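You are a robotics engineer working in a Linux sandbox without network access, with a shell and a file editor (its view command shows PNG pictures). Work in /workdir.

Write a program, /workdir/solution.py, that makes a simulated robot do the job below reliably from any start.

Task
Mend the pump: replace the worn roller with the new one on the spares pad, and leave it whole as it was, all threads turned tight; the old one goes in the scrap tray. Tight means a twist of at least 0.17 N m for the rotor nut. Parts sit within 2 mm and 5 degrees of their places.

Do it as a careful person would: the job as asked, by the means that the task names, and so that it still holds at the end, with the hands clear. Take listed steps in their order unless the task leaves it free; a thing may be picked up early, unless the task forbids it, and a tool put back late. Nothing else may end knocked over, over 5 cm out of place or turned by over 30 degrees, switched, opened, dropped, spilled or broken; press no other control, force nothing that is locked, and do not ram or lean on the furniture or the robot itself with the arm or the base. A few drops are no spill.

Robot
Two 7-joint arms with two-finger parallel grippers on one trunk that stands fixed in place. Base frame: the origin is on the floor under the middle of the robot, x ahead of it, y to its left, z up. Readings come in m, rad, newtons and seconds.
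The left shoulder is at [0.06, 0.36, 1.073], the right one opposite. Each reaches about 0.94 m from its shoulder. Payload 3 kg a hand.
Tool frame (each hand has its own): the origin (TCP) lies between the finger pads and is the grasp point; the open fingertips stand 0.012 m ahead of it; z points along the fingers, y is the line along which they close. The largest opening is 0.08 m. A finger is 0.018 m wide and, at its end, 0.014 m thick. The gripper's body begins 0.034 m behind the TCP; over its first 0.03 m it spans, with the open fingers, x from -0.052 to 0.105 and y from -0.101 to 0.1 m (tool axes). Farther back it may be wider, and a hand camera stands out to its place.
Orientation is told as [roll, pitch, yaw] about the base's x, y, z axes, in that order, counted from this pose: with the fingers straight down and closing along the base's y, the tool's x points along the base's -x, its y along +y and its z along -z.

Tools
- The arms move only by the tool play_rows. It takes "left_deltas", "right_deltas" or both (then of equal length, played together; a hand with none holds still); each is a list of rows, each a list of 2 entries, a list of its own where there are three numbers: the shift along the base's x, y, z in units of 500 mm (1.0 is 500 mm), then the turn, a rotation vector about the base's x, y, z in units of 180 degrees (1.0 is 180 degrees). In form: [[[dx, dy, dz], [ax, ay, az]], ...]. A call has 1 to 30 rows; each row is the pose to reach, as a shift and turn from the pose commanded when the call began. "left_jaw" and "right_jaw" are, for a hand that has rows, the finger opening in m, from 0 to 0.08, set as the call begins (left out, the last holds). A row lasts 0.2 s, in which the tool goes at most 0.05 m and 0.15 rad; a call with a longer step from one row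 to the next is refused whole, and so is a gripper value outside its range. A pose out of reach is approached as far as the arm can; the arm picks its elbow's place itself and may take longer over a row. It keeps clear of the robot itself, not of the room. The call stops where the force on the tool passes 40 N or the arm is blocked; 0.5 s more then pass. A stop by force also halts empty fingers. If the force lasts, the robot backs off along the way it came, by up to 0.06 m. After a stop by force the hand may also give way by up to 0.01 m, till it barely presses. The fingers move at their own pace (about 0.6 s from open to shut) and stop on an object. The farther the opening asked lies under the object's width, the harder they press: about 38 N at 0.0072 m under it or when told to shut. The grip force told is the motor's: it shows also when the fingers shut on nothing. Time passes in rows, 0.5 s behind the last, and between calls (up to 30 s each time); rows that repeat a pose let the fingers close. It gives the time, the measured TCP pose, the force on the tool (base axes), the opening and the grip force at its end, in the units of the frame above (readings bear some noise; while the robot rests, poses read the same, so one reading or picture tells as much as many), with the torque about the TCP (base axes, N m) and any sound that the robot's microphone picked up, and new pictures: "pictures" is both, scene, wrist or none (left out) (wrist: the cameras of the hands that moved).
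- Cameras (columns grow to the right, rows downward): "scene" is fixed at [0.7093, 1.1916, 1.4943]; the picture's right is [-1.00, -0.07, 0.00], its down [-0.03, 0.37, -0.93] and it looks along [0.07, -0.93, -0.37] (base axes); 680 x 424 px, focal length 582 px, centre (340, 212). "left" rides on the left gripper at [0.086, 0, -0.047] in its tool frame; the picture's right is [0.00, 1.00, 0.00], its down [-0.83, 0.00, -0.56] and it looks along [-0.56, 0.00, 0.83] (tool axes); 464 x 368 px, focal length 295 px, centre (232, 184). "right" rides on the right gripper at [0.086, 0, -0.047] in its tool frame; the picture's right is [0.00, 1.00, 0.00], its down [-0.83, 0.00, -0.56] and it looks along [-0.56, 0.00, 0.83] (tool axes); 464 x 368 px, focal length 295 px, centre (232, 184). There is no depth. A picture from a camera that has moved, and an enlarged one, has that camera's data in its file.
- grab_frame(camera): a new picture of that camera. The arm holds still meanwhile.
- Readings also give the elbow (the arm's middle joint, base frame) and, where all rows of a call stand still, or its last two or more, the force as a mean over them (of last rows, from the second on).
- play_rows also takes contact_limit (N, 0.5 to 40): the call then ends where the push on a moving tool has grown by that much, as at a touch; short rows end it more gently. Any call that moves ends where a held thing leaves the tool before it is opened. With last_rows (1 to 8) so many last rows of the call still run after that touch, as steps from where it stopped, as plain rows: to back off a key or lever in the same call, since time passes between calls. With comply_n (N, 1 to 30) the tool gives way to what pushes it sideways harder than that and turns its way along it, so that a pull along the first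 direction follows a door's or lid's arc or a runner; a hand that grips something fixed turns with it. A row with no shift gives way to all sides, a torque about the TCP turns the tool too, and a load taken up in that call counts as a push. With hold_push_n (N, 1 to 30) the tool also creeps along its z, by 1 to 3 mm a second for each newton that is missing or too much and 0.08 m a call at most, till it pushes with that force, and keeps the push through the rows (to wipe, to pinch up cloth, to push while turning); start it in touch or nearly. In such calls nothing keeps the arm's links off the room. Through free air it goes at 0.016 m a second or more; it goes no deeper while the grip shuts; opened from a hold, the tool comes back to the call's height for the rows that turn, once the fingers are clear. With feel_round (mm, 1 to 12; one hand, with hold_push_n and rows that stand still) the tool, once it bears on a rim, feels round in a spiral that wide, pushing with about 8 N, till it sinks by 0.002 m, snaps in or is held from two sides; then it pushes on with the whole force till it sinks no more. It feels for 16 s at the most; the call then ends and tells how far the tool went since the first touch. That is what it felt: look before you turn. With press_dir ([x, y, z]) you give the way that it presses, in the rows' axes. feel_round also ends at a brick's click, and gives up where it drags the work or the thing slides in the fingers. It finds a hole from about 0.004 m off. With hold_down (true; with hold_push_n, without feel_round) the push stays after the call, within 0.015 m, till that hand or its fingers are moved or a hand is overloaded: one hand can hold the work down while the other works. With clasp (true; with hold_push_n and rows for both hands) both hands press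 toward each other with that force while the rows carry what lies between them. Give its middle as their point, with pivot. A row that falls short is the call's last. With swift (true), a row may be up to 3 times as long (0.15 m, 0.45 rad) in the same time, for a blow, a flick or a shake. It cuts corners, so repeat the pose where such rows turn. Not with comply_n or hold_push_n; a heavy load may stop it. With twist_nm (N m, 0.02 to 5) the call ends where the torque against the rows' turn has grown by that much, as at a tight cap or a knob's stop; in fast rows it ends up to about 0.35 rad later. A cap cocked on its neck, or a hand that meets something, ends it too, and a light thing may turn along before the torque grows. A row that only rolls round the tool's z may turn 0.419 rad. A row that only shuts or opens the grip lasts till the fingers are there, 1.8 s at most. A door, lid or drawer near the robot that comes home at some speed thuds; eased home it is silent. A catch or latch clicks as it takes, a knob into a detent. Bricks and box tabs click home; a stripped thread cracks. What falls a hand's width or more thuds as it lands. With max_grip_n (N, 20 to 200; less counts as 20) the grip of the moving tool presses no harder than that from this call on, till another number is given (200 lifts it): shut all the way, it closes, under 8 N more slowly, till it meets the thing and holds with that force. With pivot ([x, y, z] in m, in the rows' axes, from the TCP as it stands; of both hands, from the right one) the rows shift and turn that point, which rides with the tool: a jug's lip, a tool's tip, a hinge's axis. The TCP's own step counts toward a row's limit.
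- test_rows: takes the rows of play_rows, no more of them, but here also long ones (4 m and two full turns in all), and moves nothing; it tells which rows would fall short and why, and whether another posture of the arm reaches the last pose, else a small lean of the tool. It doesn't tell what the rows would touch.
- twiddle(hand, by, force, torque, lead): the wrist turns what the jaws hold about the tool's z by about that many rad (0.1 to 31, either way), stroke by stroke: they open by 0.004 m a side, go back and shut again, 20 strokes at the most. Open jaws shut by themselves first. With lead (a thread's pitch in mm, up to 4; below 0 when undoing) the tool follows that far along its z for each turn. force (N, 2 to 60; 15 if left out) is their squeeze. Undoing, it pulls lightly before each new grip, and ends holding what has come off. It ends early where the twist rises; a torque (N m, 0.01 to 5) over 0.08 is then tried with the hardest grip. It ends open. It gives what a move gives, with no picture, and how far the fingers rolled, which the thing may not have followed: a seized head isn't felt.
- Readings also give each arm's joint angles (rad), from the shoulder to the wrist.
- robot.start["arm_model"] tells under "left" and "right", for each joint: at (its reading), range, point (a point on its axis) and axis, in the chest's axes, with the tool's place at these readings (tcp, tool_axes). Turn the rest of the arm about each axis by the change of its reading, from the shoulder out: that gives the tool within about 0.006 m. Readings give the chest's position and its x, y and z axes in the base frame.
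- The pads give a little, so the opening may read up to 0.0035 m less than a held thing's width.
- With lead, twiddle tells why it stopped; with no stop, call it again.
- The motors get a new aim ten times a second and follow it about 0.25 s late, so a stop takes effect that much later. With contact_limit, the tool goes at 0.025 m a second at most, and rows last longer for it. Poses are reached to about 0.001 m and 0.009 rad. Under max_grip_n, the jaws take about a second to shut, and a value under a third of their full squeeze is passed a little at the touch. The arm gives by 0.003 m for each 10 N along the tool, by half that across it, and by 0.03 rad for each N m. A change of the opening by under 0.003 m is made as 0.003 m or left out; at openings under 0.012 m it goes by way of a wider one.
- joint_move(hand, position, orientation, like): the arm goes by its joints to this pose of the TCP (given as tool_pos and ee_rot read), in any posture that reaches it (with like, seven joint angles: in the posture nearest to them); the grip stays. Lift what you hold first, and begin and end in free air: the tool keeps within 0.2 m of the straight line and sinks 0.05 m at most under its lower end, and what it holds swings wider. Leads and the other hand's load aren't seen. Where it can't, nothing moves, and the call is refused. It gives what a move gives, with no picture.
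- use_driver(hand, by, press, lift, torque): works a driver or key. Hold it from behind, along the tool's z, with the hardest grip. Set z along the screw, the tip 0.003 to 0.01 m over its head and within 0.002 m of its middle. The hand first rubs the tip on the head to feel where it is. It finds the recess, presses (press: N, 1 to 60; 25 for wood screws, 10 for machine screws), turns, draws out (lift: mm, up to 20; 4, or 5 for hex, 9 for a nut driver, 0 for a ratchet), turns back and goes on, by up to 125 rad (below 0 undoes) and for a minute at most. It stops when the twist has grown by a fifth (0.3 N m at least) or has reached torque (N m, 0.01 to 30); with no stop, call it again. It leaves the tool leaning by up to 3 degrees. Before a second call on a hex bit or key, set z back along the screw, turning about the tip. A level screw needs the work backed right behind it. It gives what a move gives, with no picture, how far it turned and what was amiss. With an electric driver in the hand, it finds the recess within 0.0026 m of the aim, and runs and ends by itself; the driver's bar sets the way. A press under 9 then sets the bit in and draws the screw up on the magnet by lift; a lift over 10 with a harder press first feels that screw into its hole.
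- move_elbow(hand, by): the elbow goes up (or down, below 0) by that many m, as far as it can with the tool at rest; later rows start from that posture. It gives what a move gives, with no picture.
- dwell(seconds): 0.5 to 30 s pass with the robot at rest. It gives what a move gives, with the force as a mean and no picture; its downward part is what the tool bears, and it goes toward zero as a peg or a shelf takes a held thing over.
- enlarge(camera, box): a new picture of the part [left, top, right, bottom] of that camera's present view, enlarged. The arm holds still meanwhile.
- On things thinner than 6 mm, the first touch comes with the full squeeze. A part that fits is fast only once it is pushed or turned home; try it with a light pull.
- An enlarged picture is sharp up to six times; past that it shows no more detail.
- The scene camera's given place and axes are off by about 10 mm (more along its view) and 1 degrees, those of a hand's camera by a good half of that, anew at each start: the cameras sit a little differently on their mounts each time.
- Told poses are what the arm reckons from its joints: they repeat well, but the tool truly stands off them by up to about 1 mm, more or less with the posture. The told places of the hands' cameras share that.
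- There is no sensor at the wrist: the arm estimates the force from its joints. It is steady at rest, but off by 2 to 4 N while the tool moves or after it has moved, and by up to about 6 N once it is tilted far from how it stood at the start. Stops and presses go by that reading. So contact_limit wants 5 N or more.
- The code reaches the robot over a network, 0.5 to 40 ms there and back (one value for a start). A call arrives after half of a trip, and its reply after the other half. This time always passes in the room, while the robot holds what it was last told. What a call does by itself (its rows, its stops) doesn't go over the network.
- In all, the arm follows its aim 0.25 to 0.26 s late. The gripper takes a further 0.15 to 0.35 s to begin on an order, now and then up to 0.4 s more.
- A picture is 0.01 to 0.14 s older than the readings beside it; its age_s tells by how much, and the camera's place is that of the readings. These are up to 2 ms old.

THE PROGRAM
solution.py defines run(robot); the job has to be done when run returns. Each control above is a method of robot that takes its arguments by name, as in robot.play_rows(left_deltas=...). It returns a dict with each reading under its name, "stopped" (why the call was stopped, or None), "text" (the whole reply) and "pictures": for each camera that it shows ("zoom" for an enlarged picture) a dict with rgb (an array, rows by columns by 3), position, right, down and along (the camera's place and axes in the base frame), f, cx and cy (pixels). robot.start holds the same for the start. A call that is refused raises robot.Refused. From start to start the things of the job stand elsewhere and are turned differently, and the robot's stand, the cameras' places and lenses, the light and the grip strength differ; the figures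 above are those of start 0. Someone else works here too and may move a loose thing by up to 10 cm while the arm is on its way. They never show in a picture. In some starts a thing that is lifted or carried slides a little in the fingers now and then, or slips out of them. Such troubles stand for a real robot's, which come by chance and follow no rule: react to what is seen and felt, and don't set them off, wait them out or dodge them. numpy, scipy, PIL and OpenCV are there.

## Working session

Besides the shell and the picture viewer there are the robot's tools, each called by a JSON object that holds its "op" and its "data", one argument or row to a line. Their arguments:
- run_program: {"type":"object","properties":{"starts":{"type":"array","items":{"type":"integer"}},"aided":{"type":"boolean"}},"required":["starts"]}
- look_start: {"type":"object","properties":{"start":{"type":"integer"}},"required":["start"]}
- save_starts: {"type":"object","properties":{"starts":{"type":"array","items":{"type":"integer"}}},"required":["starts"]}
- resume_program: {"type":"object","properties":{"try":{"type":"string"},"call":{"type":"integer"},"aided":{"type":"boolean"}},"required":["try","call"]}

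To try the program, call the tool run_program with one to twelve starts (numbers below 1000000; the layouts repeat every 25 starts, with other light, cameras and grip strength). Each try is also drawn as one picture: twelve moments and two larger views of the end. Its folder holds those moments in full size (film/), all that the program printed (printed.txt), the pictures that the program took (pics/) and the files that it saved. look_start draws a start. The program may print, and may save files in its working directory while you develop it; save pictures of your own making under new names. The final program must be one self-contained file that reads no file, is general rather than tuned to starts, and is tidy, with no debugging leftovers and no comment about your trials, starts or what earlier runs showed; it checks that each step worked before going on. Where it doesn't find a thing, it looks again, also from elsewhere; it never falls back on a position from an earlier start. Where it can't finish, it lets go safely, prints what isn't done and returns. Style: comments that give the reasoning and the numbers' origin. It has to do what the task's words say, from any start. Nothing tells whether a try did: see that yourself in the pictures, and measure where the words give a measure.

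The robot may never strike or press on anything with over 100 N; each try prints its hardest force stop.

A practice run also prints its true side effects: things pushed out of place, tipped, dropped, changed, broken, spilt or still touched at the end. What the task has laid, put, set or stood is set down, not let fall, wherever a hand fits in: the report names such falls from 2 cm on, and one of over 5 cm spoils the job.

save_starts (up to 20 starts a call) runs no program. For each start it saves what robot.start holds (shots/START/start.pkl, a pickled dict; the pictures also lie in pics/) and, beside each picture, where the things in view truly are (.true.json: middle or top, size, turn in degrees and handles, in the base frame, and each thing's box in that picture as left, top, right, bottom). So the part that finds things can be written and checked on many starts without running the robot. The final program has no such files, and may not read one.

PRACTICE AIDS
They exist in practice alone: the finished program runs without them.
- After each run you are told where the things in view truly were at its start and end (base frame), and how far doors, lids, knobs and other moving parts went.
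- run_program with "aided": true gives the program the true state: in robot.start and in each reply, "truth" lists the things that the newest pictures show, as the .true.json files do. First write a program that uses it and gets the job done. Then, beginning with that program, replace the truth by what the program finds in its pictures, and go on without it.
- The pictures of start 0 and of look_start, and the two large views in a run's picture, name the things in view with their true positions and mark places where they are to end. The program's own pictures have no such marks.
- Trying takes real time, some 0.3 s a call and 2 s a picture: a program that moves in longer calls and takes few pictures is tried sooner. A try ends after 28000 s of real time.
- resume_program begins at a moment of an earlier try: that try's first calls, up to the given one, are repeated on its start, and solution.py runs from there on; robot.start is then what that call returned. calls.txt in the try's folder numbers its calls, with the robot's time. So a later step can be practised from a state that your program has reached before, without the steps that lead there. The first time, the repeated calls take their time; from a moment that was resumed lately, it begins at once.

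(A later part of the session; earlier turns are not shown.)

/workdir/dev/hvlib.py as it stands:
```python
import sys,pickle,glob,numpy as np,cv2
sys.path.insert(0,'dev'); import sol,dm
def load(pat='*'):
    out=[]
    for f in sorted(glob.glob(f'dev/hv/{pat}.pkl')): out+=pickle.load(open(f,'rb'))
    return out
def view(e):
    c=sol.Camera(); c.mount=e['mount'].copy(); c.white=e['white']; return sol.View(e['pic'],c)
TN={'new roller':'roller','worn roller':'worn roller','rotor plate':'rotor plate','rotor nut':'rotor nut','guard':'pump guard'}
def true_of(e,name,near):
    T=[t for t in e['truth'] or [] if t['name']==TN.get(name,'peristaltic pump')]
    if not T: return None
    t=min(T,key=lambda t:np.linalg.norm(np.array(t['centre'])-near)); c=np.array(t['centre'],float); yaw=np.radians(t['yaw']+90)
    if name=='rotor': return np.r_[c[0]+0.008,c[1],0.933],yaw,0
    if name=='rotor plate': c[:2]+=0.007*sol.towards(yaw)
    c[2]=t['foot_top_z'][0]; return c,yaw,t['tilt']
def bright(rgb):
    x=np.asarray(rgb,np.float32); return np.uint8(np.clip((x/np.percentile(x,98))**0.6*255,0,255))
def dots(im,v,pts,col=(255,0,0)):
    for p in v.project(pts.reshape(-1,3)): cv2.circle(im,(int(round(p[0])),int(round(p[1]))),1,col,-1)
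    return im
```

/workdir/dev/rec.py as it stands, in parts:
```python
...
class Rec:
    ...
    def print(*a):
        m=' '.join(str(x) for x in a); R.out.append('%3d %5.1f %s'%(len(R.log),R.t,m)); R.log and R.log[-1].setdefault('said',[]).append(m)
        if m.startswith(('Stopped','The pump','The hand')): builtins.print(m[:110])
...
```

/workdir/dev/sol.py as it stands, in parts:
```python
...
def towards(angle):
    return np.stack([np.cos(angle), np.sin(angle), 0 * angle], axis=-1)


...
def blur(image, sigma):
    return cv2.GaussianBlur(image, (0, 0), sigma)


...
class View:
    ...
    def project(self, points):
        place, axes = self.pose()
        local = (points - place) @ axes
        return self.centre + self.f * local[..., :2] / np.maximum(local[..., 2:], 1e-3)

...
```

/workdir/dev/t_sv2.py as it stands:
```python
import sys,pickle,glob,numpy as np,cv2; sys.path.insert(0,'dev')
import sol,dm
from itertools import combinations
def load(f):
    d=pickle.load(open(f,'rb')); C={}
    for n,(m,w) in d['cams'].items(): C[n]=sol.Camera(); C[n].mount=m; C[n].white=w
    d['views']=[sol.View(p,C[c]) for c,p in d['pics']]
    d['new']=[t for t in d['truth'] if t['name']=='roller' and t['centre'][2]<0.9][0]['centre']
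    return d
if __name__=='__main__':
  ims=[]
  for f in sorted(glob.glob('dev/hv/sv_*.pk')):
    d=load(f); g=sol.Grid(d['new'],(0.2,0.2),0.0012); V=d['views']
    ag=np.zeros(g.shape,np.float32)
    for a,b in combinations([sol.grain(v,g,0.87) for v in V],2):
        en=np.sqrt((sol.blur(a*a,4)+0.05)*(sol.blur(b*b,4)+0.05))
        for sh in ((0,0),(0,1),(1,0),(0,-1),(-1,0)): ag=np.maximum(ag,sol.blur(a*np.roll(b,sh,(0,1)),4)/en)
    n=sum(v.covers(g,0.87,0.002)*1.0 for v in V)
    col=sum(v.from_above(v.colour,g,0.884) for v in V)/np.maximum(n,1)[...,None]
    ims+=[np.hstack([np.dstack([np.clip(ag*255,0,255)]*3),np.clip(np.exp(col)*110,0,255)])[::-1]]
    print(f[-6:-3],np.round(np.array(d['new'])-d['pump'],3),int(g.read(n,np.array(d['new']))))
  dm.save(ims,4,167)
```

```bash
cd /workdir && cat > dev/lg.sh <<'E'
#!/bin/bash
# compact log: drops, examines, mishaps
for r in "$@"; do echo "== $r"; grep -E "DROP| E |true \[0|Trying|Stopped| C |gap|Error|mended" runs/$r/log.txt | sed -E 's/ +/ /g; s/(q \[[^]]{30})[^]]*/\1/' | cut -c1-125; done
E
chmod +x dev/lg.sh; dev/lg.sh 021_start135 021_start125 021_start141 | head -120
```

```text
== 021_start135
 34 46.4 C new roller [0.604 0.22 0.871] 0.55
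 45 68.8 DROP guard [ 0. -0.001 0.084]
 46 71.1 Trying again: the guard slipped out of the fingers.
 52 77.4 E guard [0.7031 0.0198 0.9742] axis [0. 0. 1.] q [0.17 0.81]
 52 77.4 true [0.703, 0.02, 0.973] tilt 0 yaw -90.0 ok
142 228.6 DROP rotor plate [-0.012 0.119 0.135]
143 231.0 Trying again: the rotor plate slipped out of the fingers.
148 236.8 E rotor plate [0.6849 0.122 0.879 ] axis [0. 0. 1.] q [0.19 0.18]
148 236.8 true [0.67, 0.136, 0.878] tilt 180 yaw -134.0 REJECTED
154 244.9 C rotor plate [0.669 0.142 0.871] 0.58
154 244.9 C rotor plate [0.644 0.136 0.921] 0.45
154 244.9 C rotor plate [0.651 0.16 0.886] 0.34
154 244.9 C rotor plate [ 0.754 -0.178 0.871] 0.27
158 250.3 E rotor plate [0.6643 0.1403 0.89 ] axis [-0.06 -0.03 1. ] q [0.22 0.25]
158 250.3 true [0.67, 0.136, 0.878] tilt 180 yaw -134.0 REJECTED
162 260.5 E rotor plate [0.6644 0.1408 0.8905] axis [-0.01 -0.06 1. ] q [0.16 0.23]
162 260.5 true [0.67, 0.136, 0.878] tilt 180 yaw -134.0 REJECTED
166 271.1 E rotor plate [0.6642 0.1403 0.8904] axis [-0.04 -0.02 1. ] q [0.26 0.3 ]
166 271.1 true [0.67, 0.136, 0.878] tilt 180 yaw -134.0 ok
166 271.1 Trying again: there is no room for the hand at the rotor plate.
170 281.7 E rotor plate [0.6643 0.1407 0.8904] axis [-0.06 -0.02 1. ] q [0.23 0.24]
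170 281.7 true [0.67, 0.136, 0.878] tilt 180 yaw -134.0 REJECTED
176 290.1 C rotor plate [0.669 0.142 0.871] 0.58
176 290.1 C rotor plate [0.644 0.136 0.921] 0.44
176 290.1 C rotor plate [0.651 0.16 0.886] 0.34
176 290.1 C rotor plate [ 0.754 -0.176 0.871] 0.27
180 295.5 E rotor plate [0.6639 0.1403 0.8897] axis [-0.07 -0.03 1. ] q [0.2 0.25]
180 295.5 true [0.67, 0.136, 0.878] tilt 180 yaw -134.0 REJECTED
184 305.9 E rotor plate [0.6645 0.1405 0.8902] axis [-0.01 -0.06 1. ] q [0.08 0.22]
184 305.9 true [0.67, 0.136, 0.878] tilt 180 yaw -134.0 REJECTED
188 316.6 E rotor plate [0.6644 0.1406 0.8905] axis [-0.03 -0.02 1. ] q [0.12 0.25]
188 316.6 true [0.67, 0.136, 0.878] tilt 180 yaw -134.0 ok
188 316.6 Trying again: there is no room for the hand at the rotor plate.
192 327.4 E rotor plate [0.6641 0.1405 0.8899] axis [-0.08 -0.03 1. ] q [0.18 0.28]
192 327.4 true [0.67, 0.136, 0.878] tilt 180 yaw -134.0 ok
192 327.4 Trying again: there is no room for the hand at the rotor plate.
196 338.4 E rotor plate [0.664 0.1404 0.8901] axis [-0.08 -0.04 1. ] q [0.22 0.29]
196 338.4 true [0.67, 0.136, 0.878] tilt 180 yaw -134.0 ok
196 338.4 Trying again: there is no room for the hand at the rotor plate.
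200 349.1 E rotor plate [0.6645 0.1405 0.8904] axis [-0.04 -0.02 1. ] q [0.16 0.26]
200 349.1 true [0.67, 0.136, 0.878] tilt 180 yaw -134.0 ok
200 349.1 Trying again: there is no room for the hand at the rotor plate.
204 359.7 E rotor plate [0.664 0.1401 0.8903] axis [-0.07 -0.04 1. ] q [0.2 0.29]
204 359.7 true [0.67, 0.136, 0.878] tilt 180 yaw -134.0 ok
204 359.7 Trying again: there is no room for the hand at the rotor plate.
208 370.8 E rotor plate [0.6644 0.1405 0.8899] axis [-0.05 -0.02 1. ] q [0.17 0.28]
208 370.8 true [0.67, 0.136, 0.878] tilt 180 yaw -134.0 ok
208 370.8 Trying again: there is no room for the hand at the rotor plate.
208 370.8 Stopped: there is no room for the hand at the rotor plate. Not done: take the rotor plate off; put the worn roller 
== 021_start125
 34 49.2 C new roller [0.851 0.29 0.871] 0.51
 45 72.8 DROP guard [-0.008 0.077 0.135]
 46 74.8 Trying again: the guard slipped out of the fingers.
 50 79.8 Trying again: stopped in row 8 (left hand): the force on the tool passed its limit at 40 N (the readings are from af
 53 84.2 Trying again: stopped in row 10 (left hand): the force on the tool passed its limit at 43 N (the readings are from a
 57 89.9 E guard [0.8052 0.2048 0.9232] axis [0. 0. 1.] q [0.51 0.22]
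 57 89.9 true [0.761, 0.155, 0.992] tilt 23 yaw -93.0 ok
 58 94.3 Trying again: stopped in row 12 (left hand): the force on the tool passed its limit at 40 N (the readings are from a
 62 98.3 E guard [0.7785 0.2296 0.944 ] axis [ 0.26 -0.1 0.96] q [0.23 0.27]
 62 98.3 true [0.783, 0.14, 0.989] tilt 17 yaw -46.0 REJECTED
 68 103.8 C guard [0.79 0.14 0.901] 0.57
 68 103.8 C guard [ 0.764 -0.06 0.871] 0.44
 68 103.8 C guard [0.811 0.121 0.871] 0.41
 68 103.8 C guard [0.767 0.152 0.934] 0.41
 72 109.5 E guard [0.8028 0.1811 0.9595] axis [-0.24 -0.42 0.88] q [0.12 0.22]
 72 109.5 true [0.787, 0.141, 0.987] tilt 14 yaw -46.0 REJECTED
 78 123.3 E guard [ 0.751 -0.0564 0.9272] axis [0. 0. 1.] q [0.28 0.22]
 78 123.3 true [0.787, 0.141, 0.987] tilt 14 yaw -46.0 REJECTED
 81 132.9 Trying again: stopped in row 14 (left hand): the force on the tool passed its limit at 40 N (the readings are from 
 85 136.9 E guard [0.7987 0.1185 0.9354] axis [0.16 0.13 0.98] q [0.08 0.35]
 85 136.9 true [0.827, 0.124, 0.986] tilt 14 yaw -82.0 REJECTED
 91 142.4 C guard [0.806 0.119 0.901] 0.82
 91 142.4 C guard [0.832 0.118 0.871] 0.56
 91 142.4 C guard [0.781 0.119 0.934] 0.52
 91 142.4 C guard [ 0.761 -0.078 0.871] 0.50
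 95 148.9 E guard [0.8047 0.1214 0.9752] axis [-0.07 -0.06 1. ] q [0.12 0.49]
 95 148.9 true [0.8, 0.117, 0.973] tilt 0 yaw -70.0 ok
 99 154.0 Trying again: the guard is no longer where it was.
104 159.7 E guard [0.7999 0.1168 0.9754] axis [0.02 0.03 1. ] q [0.25 0.71]
104 159.7 true [0.8, 0.117, 0.973] tilt 0 yaw -70.0 ok
191 314.8 DROP rotor plate [-0.02 0.071 0.134]
192 317.0 Trying again: the rotor plate slipped out of the fingers.
197 323.2 E rotor plate [0.7949 0.1824 0.9292] axis [0. 0. 1.] q [0.28 0.14]
197 323.2 true [0.752, 0.163, 0.939] tilt 31 yaw -53.0 ok
197 323.2 Trying again: there is no room for the hand at the rotor plate.
201 334.2 E rotor plate [0.7979 0.18 0.9292] axis [0. 0. 1.] q [0.27 0.2 ]
201 334.2 true [0.752, 0.163, 0.939] tilt 31 yaw -53.0 ok
201 334.2 Trying again: there is no room for the hand at the rotor plate.
205 345.0 E rotor plate [0.8168 0.1408 0.9292] axis [0. 0. 1.] q [0.26 0.17]
205 345.0 true [0.752, 0.163, 0.939] tilt 31 yaw -53.0 ok
205 345.0 Trying again: there is no room for the hand at the rotor plate.
209 356.0 E rotor plate [0.8062 0.1271 0.9702] axis [0. 0. 1.] q [0.25 0.16]
209 356.0 true [0.752, 0.163, 0.939] tilt 31 yaw -53.0 ok
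212 364.5 Trying again: the rotor plate is no longer where it was.
216 369.1 E rotor plate [0.7891 0.1226 0.9702] axis [0. 0. 1.] q [0.23 0.17]
216 369.1 true [0.752, 0.163, 0.939] tilt 31 yaw -53.0 REJECTED
222 377.9 C rotor plate [0.763 0.167 0.934] 0.65
222 377.9 C rotor plate [0.785 0.179 0.901] 0.51
222 377.9 C rotor plate [0.738 0.159 0.966] 0.49
222 377.9 C rotor plate [0.805 0.196 0.871] 0.37
226 383.4 E rotor plate [0.7634 0.1683 0.9292] axis [0. 0. 1.] q [0.34 0.17]
226 383.4 true [0.752, 0.163, 0.939] tilt 31 yaw -53.0 ok
226 383.4 Trying again: there is no room for the hand at the rotor plate.
230 394.5 E rotor plate [0.7628 0.1669 0.9292] axis [0. 0. 1.] q [0.32 0.29]
230 394.5 true [0.752, 0.163, 0.939] tilt 31 yaw -53.0 ok
230 394.5 Trying again: there is no room for the hand at the rotor plate.
234 405.3 E rotor plate [0.7583 0.1686 0.9403] axis [-0.48 0.14 0.87] q [0.29 0.45]
234 405.3 true [0.752, 0.163, 0.939] tilt 31 yaw -53.0 ok
270 469.4 DROP worn roller [-0.031 -0.119 0.135]
271 471.7 Trying again: the worn roller slipped out of the fingers.
276 477.9 E worn roller [ 0.7806 -0.0093 0.874 ] axis [-0.01 -0.91 0.41] q [0.27 0.23 0.22 0.34 0.29 0.39 ]
276 477.9 true [0.956, -0.119, 0.884] tilt 180 yaw -163.0 ok
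276 477.9 Trying again: there is no room for the hand at the worn roller.
280 498.1 E worn roller [ 0.8007 -0.033 0.8713] axis [0. 0.96 0.29] q [0.28 0.42 0.25 0.23 0.41 0.22 ]
280 498.1 true [0.956, -0.119, 0.884] tilt 180 yaw -163.0 ok
280 498.1 Trying again: there is no room for the hand at the worn roller.
286 523.5 E worn roller [ 0.8094 -0.0353 0.8892] axis [0. 0. 1.] q [0.2 0.16 0.09 0.11 0.09 0.12 0]
286 523.5 true [0.956, -0.119, 0.884] tilt 180 yaw -163.0 REJECTED
292 543.0 C worn roller [ 0.808 -0.035 0.871] 0.85
```

```bash
cd /workdir && dev/lg.sh 021_start129 | head -80
```

```text
== 021_start129
 34 48.9 C new roller [ 0.746 -0.147 0.87 ] 0.46
 47 74.2 DROP guard [ 0.077 -0.32 0.135]
 48 78.9 Trying again: the guard slipped out of the fingers.
 53 84.9 E guard [ 0.8163 -0.3134 0.9225] axis [ 0. -0.02 1. ] q [0.69 0.7 ]
 53 84.9 true [0.817, -0.314, 0.922] tilt 0 yaw -79.0 ok
137 235.9 DROP rotor plate [ 0.071 -0.149 0.135]
138 238.9 Trying again: the rotor plate slipped out of the fingers.
143 244.5 E rotor plate [ 0.799 -0.173 0.9187] axis [ 0.14 -0.9 0.41] q [0.14 0.18]
143 244.5 true [0.806, -0.153, 0.878] tilt 0 yaw -90.0 REJECTED
149 253.5 C rotor plate [ 0.807 -0.156 0.87 ] 0.72
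149 253.5 C rotor plate [ 0.782 -0.159 0.9 ] 0.64
149 253.5 C rotor plate [ 0.8 -0.18 0.885] 0.44
149 253.5 C rotor plate [ 0.831 -0.148 0.87 ] 0.42
153 260.3 E rotor plate [ 0.8132 -0.1526 0.879 ] axis [-0.01 -0.02 1. ] q [0.41 0.56]
153 260.3 true [0.806, -0.153, 0.878] tilt 0 yaw -90.0 ok
176 308.5 E rotor [ 0.753 -0.0304 0.9501] axis [-0.01 -0. 1. ] q [0.25 0.6 ]
176 308.5 Trying again: the pump is not quite where it was.
205 348.5 E worn roller [ 0.7203 -0.2291 0.8883] axis [-0.02 0.01 1. ] q [0.72 0.73 0.54 0.14 0.31 0.72 ]
205 348.5 true [0.72, -0.229, 0.888] tilt 0 yaw -89.0 ok
211 369.5 E rotor [ 0.7528 -0.0304 0.95 ] axis [-0.01 0.01 1. ] q [0.22 0.65]
211 369.5 Trying again: the pump is not quite where it was.
217 378.8 E new roller [ 0.7472 -0.1455 0.8852] axis [-0.02 0. 1. ] q [0.48 0.69 0.63 0.17 0.26 0.4 0]
217 378.8 true [0.747, -0.146, 0.884] tilt 0 yaw 105.0 ok
225 408.4 DROP new roller [-0.007 -0.116 0.134]
226 411.8 Trying again: the new roller slipped out of the fingers.
231 417.6 E new roller [ 0.7636 -0.1433 0.8838] axis [0. 0. 1.] q [0.87]
231 417.6 true [0.763, -0.143, 0.884] tilt 180 yaw -137.0 ok
251 459.1 E new roller [0.7069 0.0896 0.8842] axis [ 0.01 0.02 -1. ] q [0.66 0.61 0.25 0.28 0.22 0.48 ]
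251 459.1 true [0.707, 0.09, 0.884] tilt 180 yaw 84.0 ok
265 497.6 Trying again: the new roller stopped 34 mm short of its seat.
278 520.3 E new roller [0.7071 0.0917 0.8854] axis [ 0.02 0. -1. ] q [0.59 0.75 0.78 0.81]
278 520.3 true [0.708, 0.091, 0.884] tilt 180 yaw 94.0 ok
313 577.9 E rotor plate [ 0.8339 -0.1946 0.8805] axis [ 0.02 -0.02 1. ] q [0.32 0.51]
313 577.9 true [0.835, -0.188, 0.878] tilt 0 yaw 180.0 ok
322 599.0 DROP rotor plate [ 0.04 -0.083 0.135]
323 601.0 Trying again: the rotor plate slipped out of the fingers.
328 607.2 E rotor plate [ 0.8102 -0.1441 0.8792] axis [-0.01 0. 1. ] q [0.18 0.51]
328 607.2 true [0.816, -0.14, 0.878] tilt 0 yaw 125.0 ok
347 650.0 E rotor plate [ 0.8153 -0.1525 0.8804] axis [-0. -0. 1.] q [0.39 0.67]
347 650.0 true [0.822, -0.15, 0.878] tilt 0 yaw 115.0 ok
360 680.8 Trying again: the rotor plate stopped 31 mm short of its seat.
373 704.5 E rotor plate [ 0.8153 -0.1517 0.8804] axis [ 0.01 -0. 1. ] q [0.33 0.64]
373 704.5 true [0.822, -0.149, 0.878] tilt 0 yaw 114.0 ok
386 735.1 Trying again: the rotor plate stopped 31 mm short of its seat.
399 759.0 E rotor plate [ 0.8161 -0.1521 0.8778] axis [0. 0. 1.] q [0.42 0.4 ]
399 759.0 true [0.822, -0.149, 0.878] tilt 0 yaw 113.0 ok
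431 816.6 E rotor nut [ 0.7061 -0.3479 0.8768] axis [0. 0. 1.] q [0.96]
431 816.6 true [0.706, -0.347, 0.877] tilt 0 yaw -42.0 ok
439 830.7 DROP rotor nut [-0.047 -0.317 0.117]
440 832.9 Trying again: the rotor nut slipped out of the fingers.
446 839.4 E rotor nut [ 0.7061 -0.3474 0.8768] axis [0. 0. 1.] q [0.64 0.5 0.21 0.21 0.28 0.24 0]
446 839.4 true [0.706, -0.347, 0.877] tilt 0 yaw -43.0 ok
466 895.7 E rotor nut [ 0.8238 -0.2034 0.8768] axis [0. 0. 1.] q [0.94]
466 895.7 true [0.823, -0.203, 0.877] tilt 0 yaw -83.0 ok
567 1065.9 E rotor plate [ 0.7659 -0.024 0.9744] axis [0.57 0.29 0.77] q [0.19 0.21]
567 1065.9 true [0.756, -0.037, 0.969] tilt 0 yaw 30.0 REJECTED
573 1075.3 C rotor plate [ 0.755 -0.032 0.933] 0.59
573 1075.3 C rotor plate [ 0.78 -0.028 0.9 ] 0.52
573 1075.3 C rotor plate [ 0.729 -0.032 0.965] 0.42
573 1075.3 C rotor plate [ 0.806 -0.031 0.87 ] 0.39
577 1081.6 E rotor plate [ 0.7348 -0.0538 0.9988] axis [0. 0. 1.] q [0.23 0.16]
577 1081.6 true [0.756, -0.037, 0.969] tilt 0 yaw 30.0 REJECTED
581 1092.2 E rotor plate [ 0.7546 -0.034 0.9688] axis [0. 0. 1.] q [0.19 0.14]
581 1092.2 true [0.756, -0.037, 0.969] tilt 0 yaw 30.0 REJECTED
585 1103.0 E rotor plate [ 0.7416 -0.0505 0.9758] axis [ 0.09 -0.71 0.7 ] q [0.16 0.21]
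585 1103.0 true [0.756, -0.037, 0.969] tilt 0 yaw 30.0 REJECTED
589 1113.8 E rotor plate [ 0.7913 -0.0321 0.9578] axis [0. 0. 1.] q [0.27 0.21]
589 1113.8 true [0.756, -0.037, 0.969] tilt 0 yaw 30.0 ok
589 1113.8 Trying again: the pump is not quite where it was.
595 1125.9 E rotor plate [ 0.7926 -0.0441 0.9988] axis [0. 0. 1.] q [0.24 0.18]
595 1125.9 true [0.756, -0.037, 0.969] tilt 0 yaw 30.0 REJECTED
601 1134.2 C rotor plate [ 0.752 -0.032 0.92 ] 0.52
601 1134.2 C rotor plate [ 0.777 -0.034 0.87 ] 0.41
601 1134.2 C rotor plate [ 0.726 -0.031 0.95 ] 0.38
601 1134.2 C rotor plate [ 0.796 -0.231 0.87 ] 0.30
605 1139.8 E rotor plate [ 0.7756 -0.0215 0.9653] axis [0.62 0.05 0.78] q [0.13 0.18]
605 1139.8 true [0.756, -0.037, 0.969] tilt 0 yaw 30.0 REJECTED
609 1150.2 E rotor plate [ 0.7562 -0.036 0.9688] axis [0. 0. 1.] q [0.2 0.16]
609 1150.2 true [0.756, -0.037, 0.969] tilt 0 yaw 30.0 REJECTED
```

```bash
cd /workdir && dev/lg.sh 021_start141 | sed -n '/DROP worn/,$p' | head -14; cat > dev/t_col.py <<'E'
import sys; sys.path.insert(0,'dev')
from hvlib import *
from collections import defaultdict
S=defaultdict(list)
def ring(r,z): return r*sol.towards(np.linspace(0,6.28,12,endpoint=False))+sol.UP*z
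PT={'guard':ring(0.009,0.104),'rotor nut':np.r_[ring(0.008,0.014),ring(0.01,0.008)],'rotor plate':np.r_[ring(0.02,0.005),ring(0.009,0.014)],'new roller':np.r_[ring(0.007,0.028),ring(0.007,0.01)],'worn roller':np.r_[ring(0.007,0.028),ring(0.007,0.01)]}
for e in load():
    n=e.get('name')
    if n not in PT or not e['ok']: continue
    T=true_of(e,n,e['guess'][:3])
    if T is None or T[2]>3 or (n=='rotor plate' and 'rotor nut' in e['fitted']): continue
    v=view(e); px=np.float32(v.project(T[0]+PT[n]))[None]
    c=cv2.remap(sol.blur(v.colour,2),px,None,cv2.INTER_LINEAR,borderValue=(np.nan,)*3)[0]; S[n]+=list(c[np.isfinite(c[:,0])])
    if n=='rotor nut' and 'rotor nut' not in e['fitted']: S['bench']+=list(sol.blur(v.colour,2)[5:-5:60,5:-5:200].reshape(-1,3))
from t_sv2 import load as l2
for f in sorted(glob.glob('dev/hv/sv_*.pk')):
    d=l2(f)
    for nm,k in (('scrap tray','tray'),('spares pad','pad')):
        t=[t for t in d['truth'] if t['name']==nm][0]
        for v in d['views']:
            px=np.float32(v.project(np.array(t['centre'])+ring(0.025,0)))[None]
            if px[0,:,1].max()<v.clear_rows:
                c=cv2.remap(v.colour,px,None,cv2.INTER_LINEAR,borderValue=(np.nan,)*3)[0]; S[k]+=list(c[np.isfinite(c[:,0])])
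for n,L in S.items():
    L=np.array(L); f=lambda x:np.round(np.percentile(x,[3,15,50,85,97]),2).tolist()
    print('%-12s'%n,len(L),'R-G',f(L[:,0]-L[:,1]),'G-B',f(L[:,1]-L[:,2]),'grey',f(L.mean(1)))
E
sed -i 's/^import sol,dm/import sol,dm/' dev/t_sv2.py; python3 dev/t_col.py | sed 's/\([0-9]\.[0-9][0-9]\)[0-9]*/\1/g'
```

```text
196 330.1 DROP worn roller [-0.029 0. 0.135]
197 332.6 Trying again: the worn roller slipped out of the fingers.
202 338.4 E worn roller [0.6756 0.0201 0.9467] axis [0.01 0.03 1. ] q [0.23 0.61 0.11 0.25 0.24 0.16 ]
202 338.4 true [0.675, 0.02, 0.947] tilt 0 yaw -88.0 ok
202 338.4 Trying again: there is no room for the hand at the worn roller.
206 358.5 E worn roller [0.6756 0.0197 0.9519] axis [0. 0.04 1. ] q [0.3 0.4 0.19 0.25 0.3 0.19 0.1]
206 358.5 true [0.675, 0.02, 0.947] tilt 0 yaw -88.0 ok
206 358.5 Trying again: there is no room for the hand at the worn roller.
210 378.9 E worn roller [0.6703 0.0261 0.9641] axis [-0.15 -0.82 0.55] q [0.22 0.3 0.31 0.26 0.23 0.25 0]
210 378.9 true [0.675, 0.02, 0.947] tilt 0 yaw -88.0 REJECTED
216 397.1 C worn roller [ 0.705 -0.23 0.87 ] 0.87
216 397.1 C worn roller [ 0.69 -0.132 0.9 ] 0.80
216 397.1 C worn roller [ 0.706 -0.164 0.87 ] 0.79
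216 397.1 C worn roller [ 0.706 -0.198 0.87 ] 0.67Traceback (most recent call last):
  File "/workdir/dev/t_col.py", line 10, in <module>
    T=true_of(e,n,e['guess'][:3])
  File "/workdir/dev/hvlib.py", line 15, in true_of
    if name=='rotor plate': c[:2]+=0.007*sol.towards(yaw)
                            ^^^^^^^^^^^^^^^^^^^^^^^^^^^^^
ValueError: operands could not be broadcast together with shapes (2,) (3,) (2,) 
```

```bash
cd /workdir && sed -i 's/c\[:2\]+=0.007\*sol.towards(yaw)/c+=0.007*sol.towards(yaw)/' dev/hvlib.py; python3 dev/t_col.py | sed 's/\([0-9]\.[0-9][0-9]\)[0-9]*/\1/g'
```

```text
guard        864 R-G [-0.03, -0.0, 0.04, 0.07, 0.1] G-B [-0.07, -0.03, 0.06, 0.11, 0.14] grey [-1.71, -1.41, -1.17, -0.76, 0.33]
rotor nut    864 R-G [0.14, 0.22, 0.28, 0.32, 0.36] G-B [0.61, 0.86, 1.08, 1.28, 1.33] grey [-1.25, -1.07, -0.71, -0.4, -0.04]
rotor plate  1752 R-G [-0.44, -0.41, -0.3, -0.18, -0.01] G-B [-0.49, -0.47, -0.38, -0.28, -0.02] grey [-1.1, -0.93, -0.61, -0.1, 0.14]
worn roller  288 R-G [0.05, 0.34, 0.38, 0.43, 0.46] G-B [0.07, 0.24, 0.47, 0.54, 0.57] grey [-1.57, -1.3, -0.92, -0.46, -0.02]
new roller   864 R-G [-0.06, -0.0, 0.02, 0.04, 0.06] G-B [-0.04, 0.03, 0.07, 0.1, 0.11] grey [-0.98, -0.55, -0.13, 0.32, 1.03]
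bench        378 R-G [-0.6, -0.01, 0.03, 0.21, 0.4] G-B [-0.07, -0.03, 0.01, 0.39, 1.11] grey [-1.23, -0.76, -0.21, 0.28, 0.55]
tray         1056 R-G [0.73, 0.82, 0.95, 1.06, 1.17] G-B [-0.09, -0.06, -0.03, 0.02, 0.07] grey [-0.34, -0.16, 0.08, 0.24, 0.37]
pad          1083 R-G [-0.71, -0.66, -0.6, -0.53, -0.17] G-B [0.03, 0.22, 0.25, 0.28, 0.32] grey [-0.64, -0.35, -0.09, 0.17, 0.61]
```

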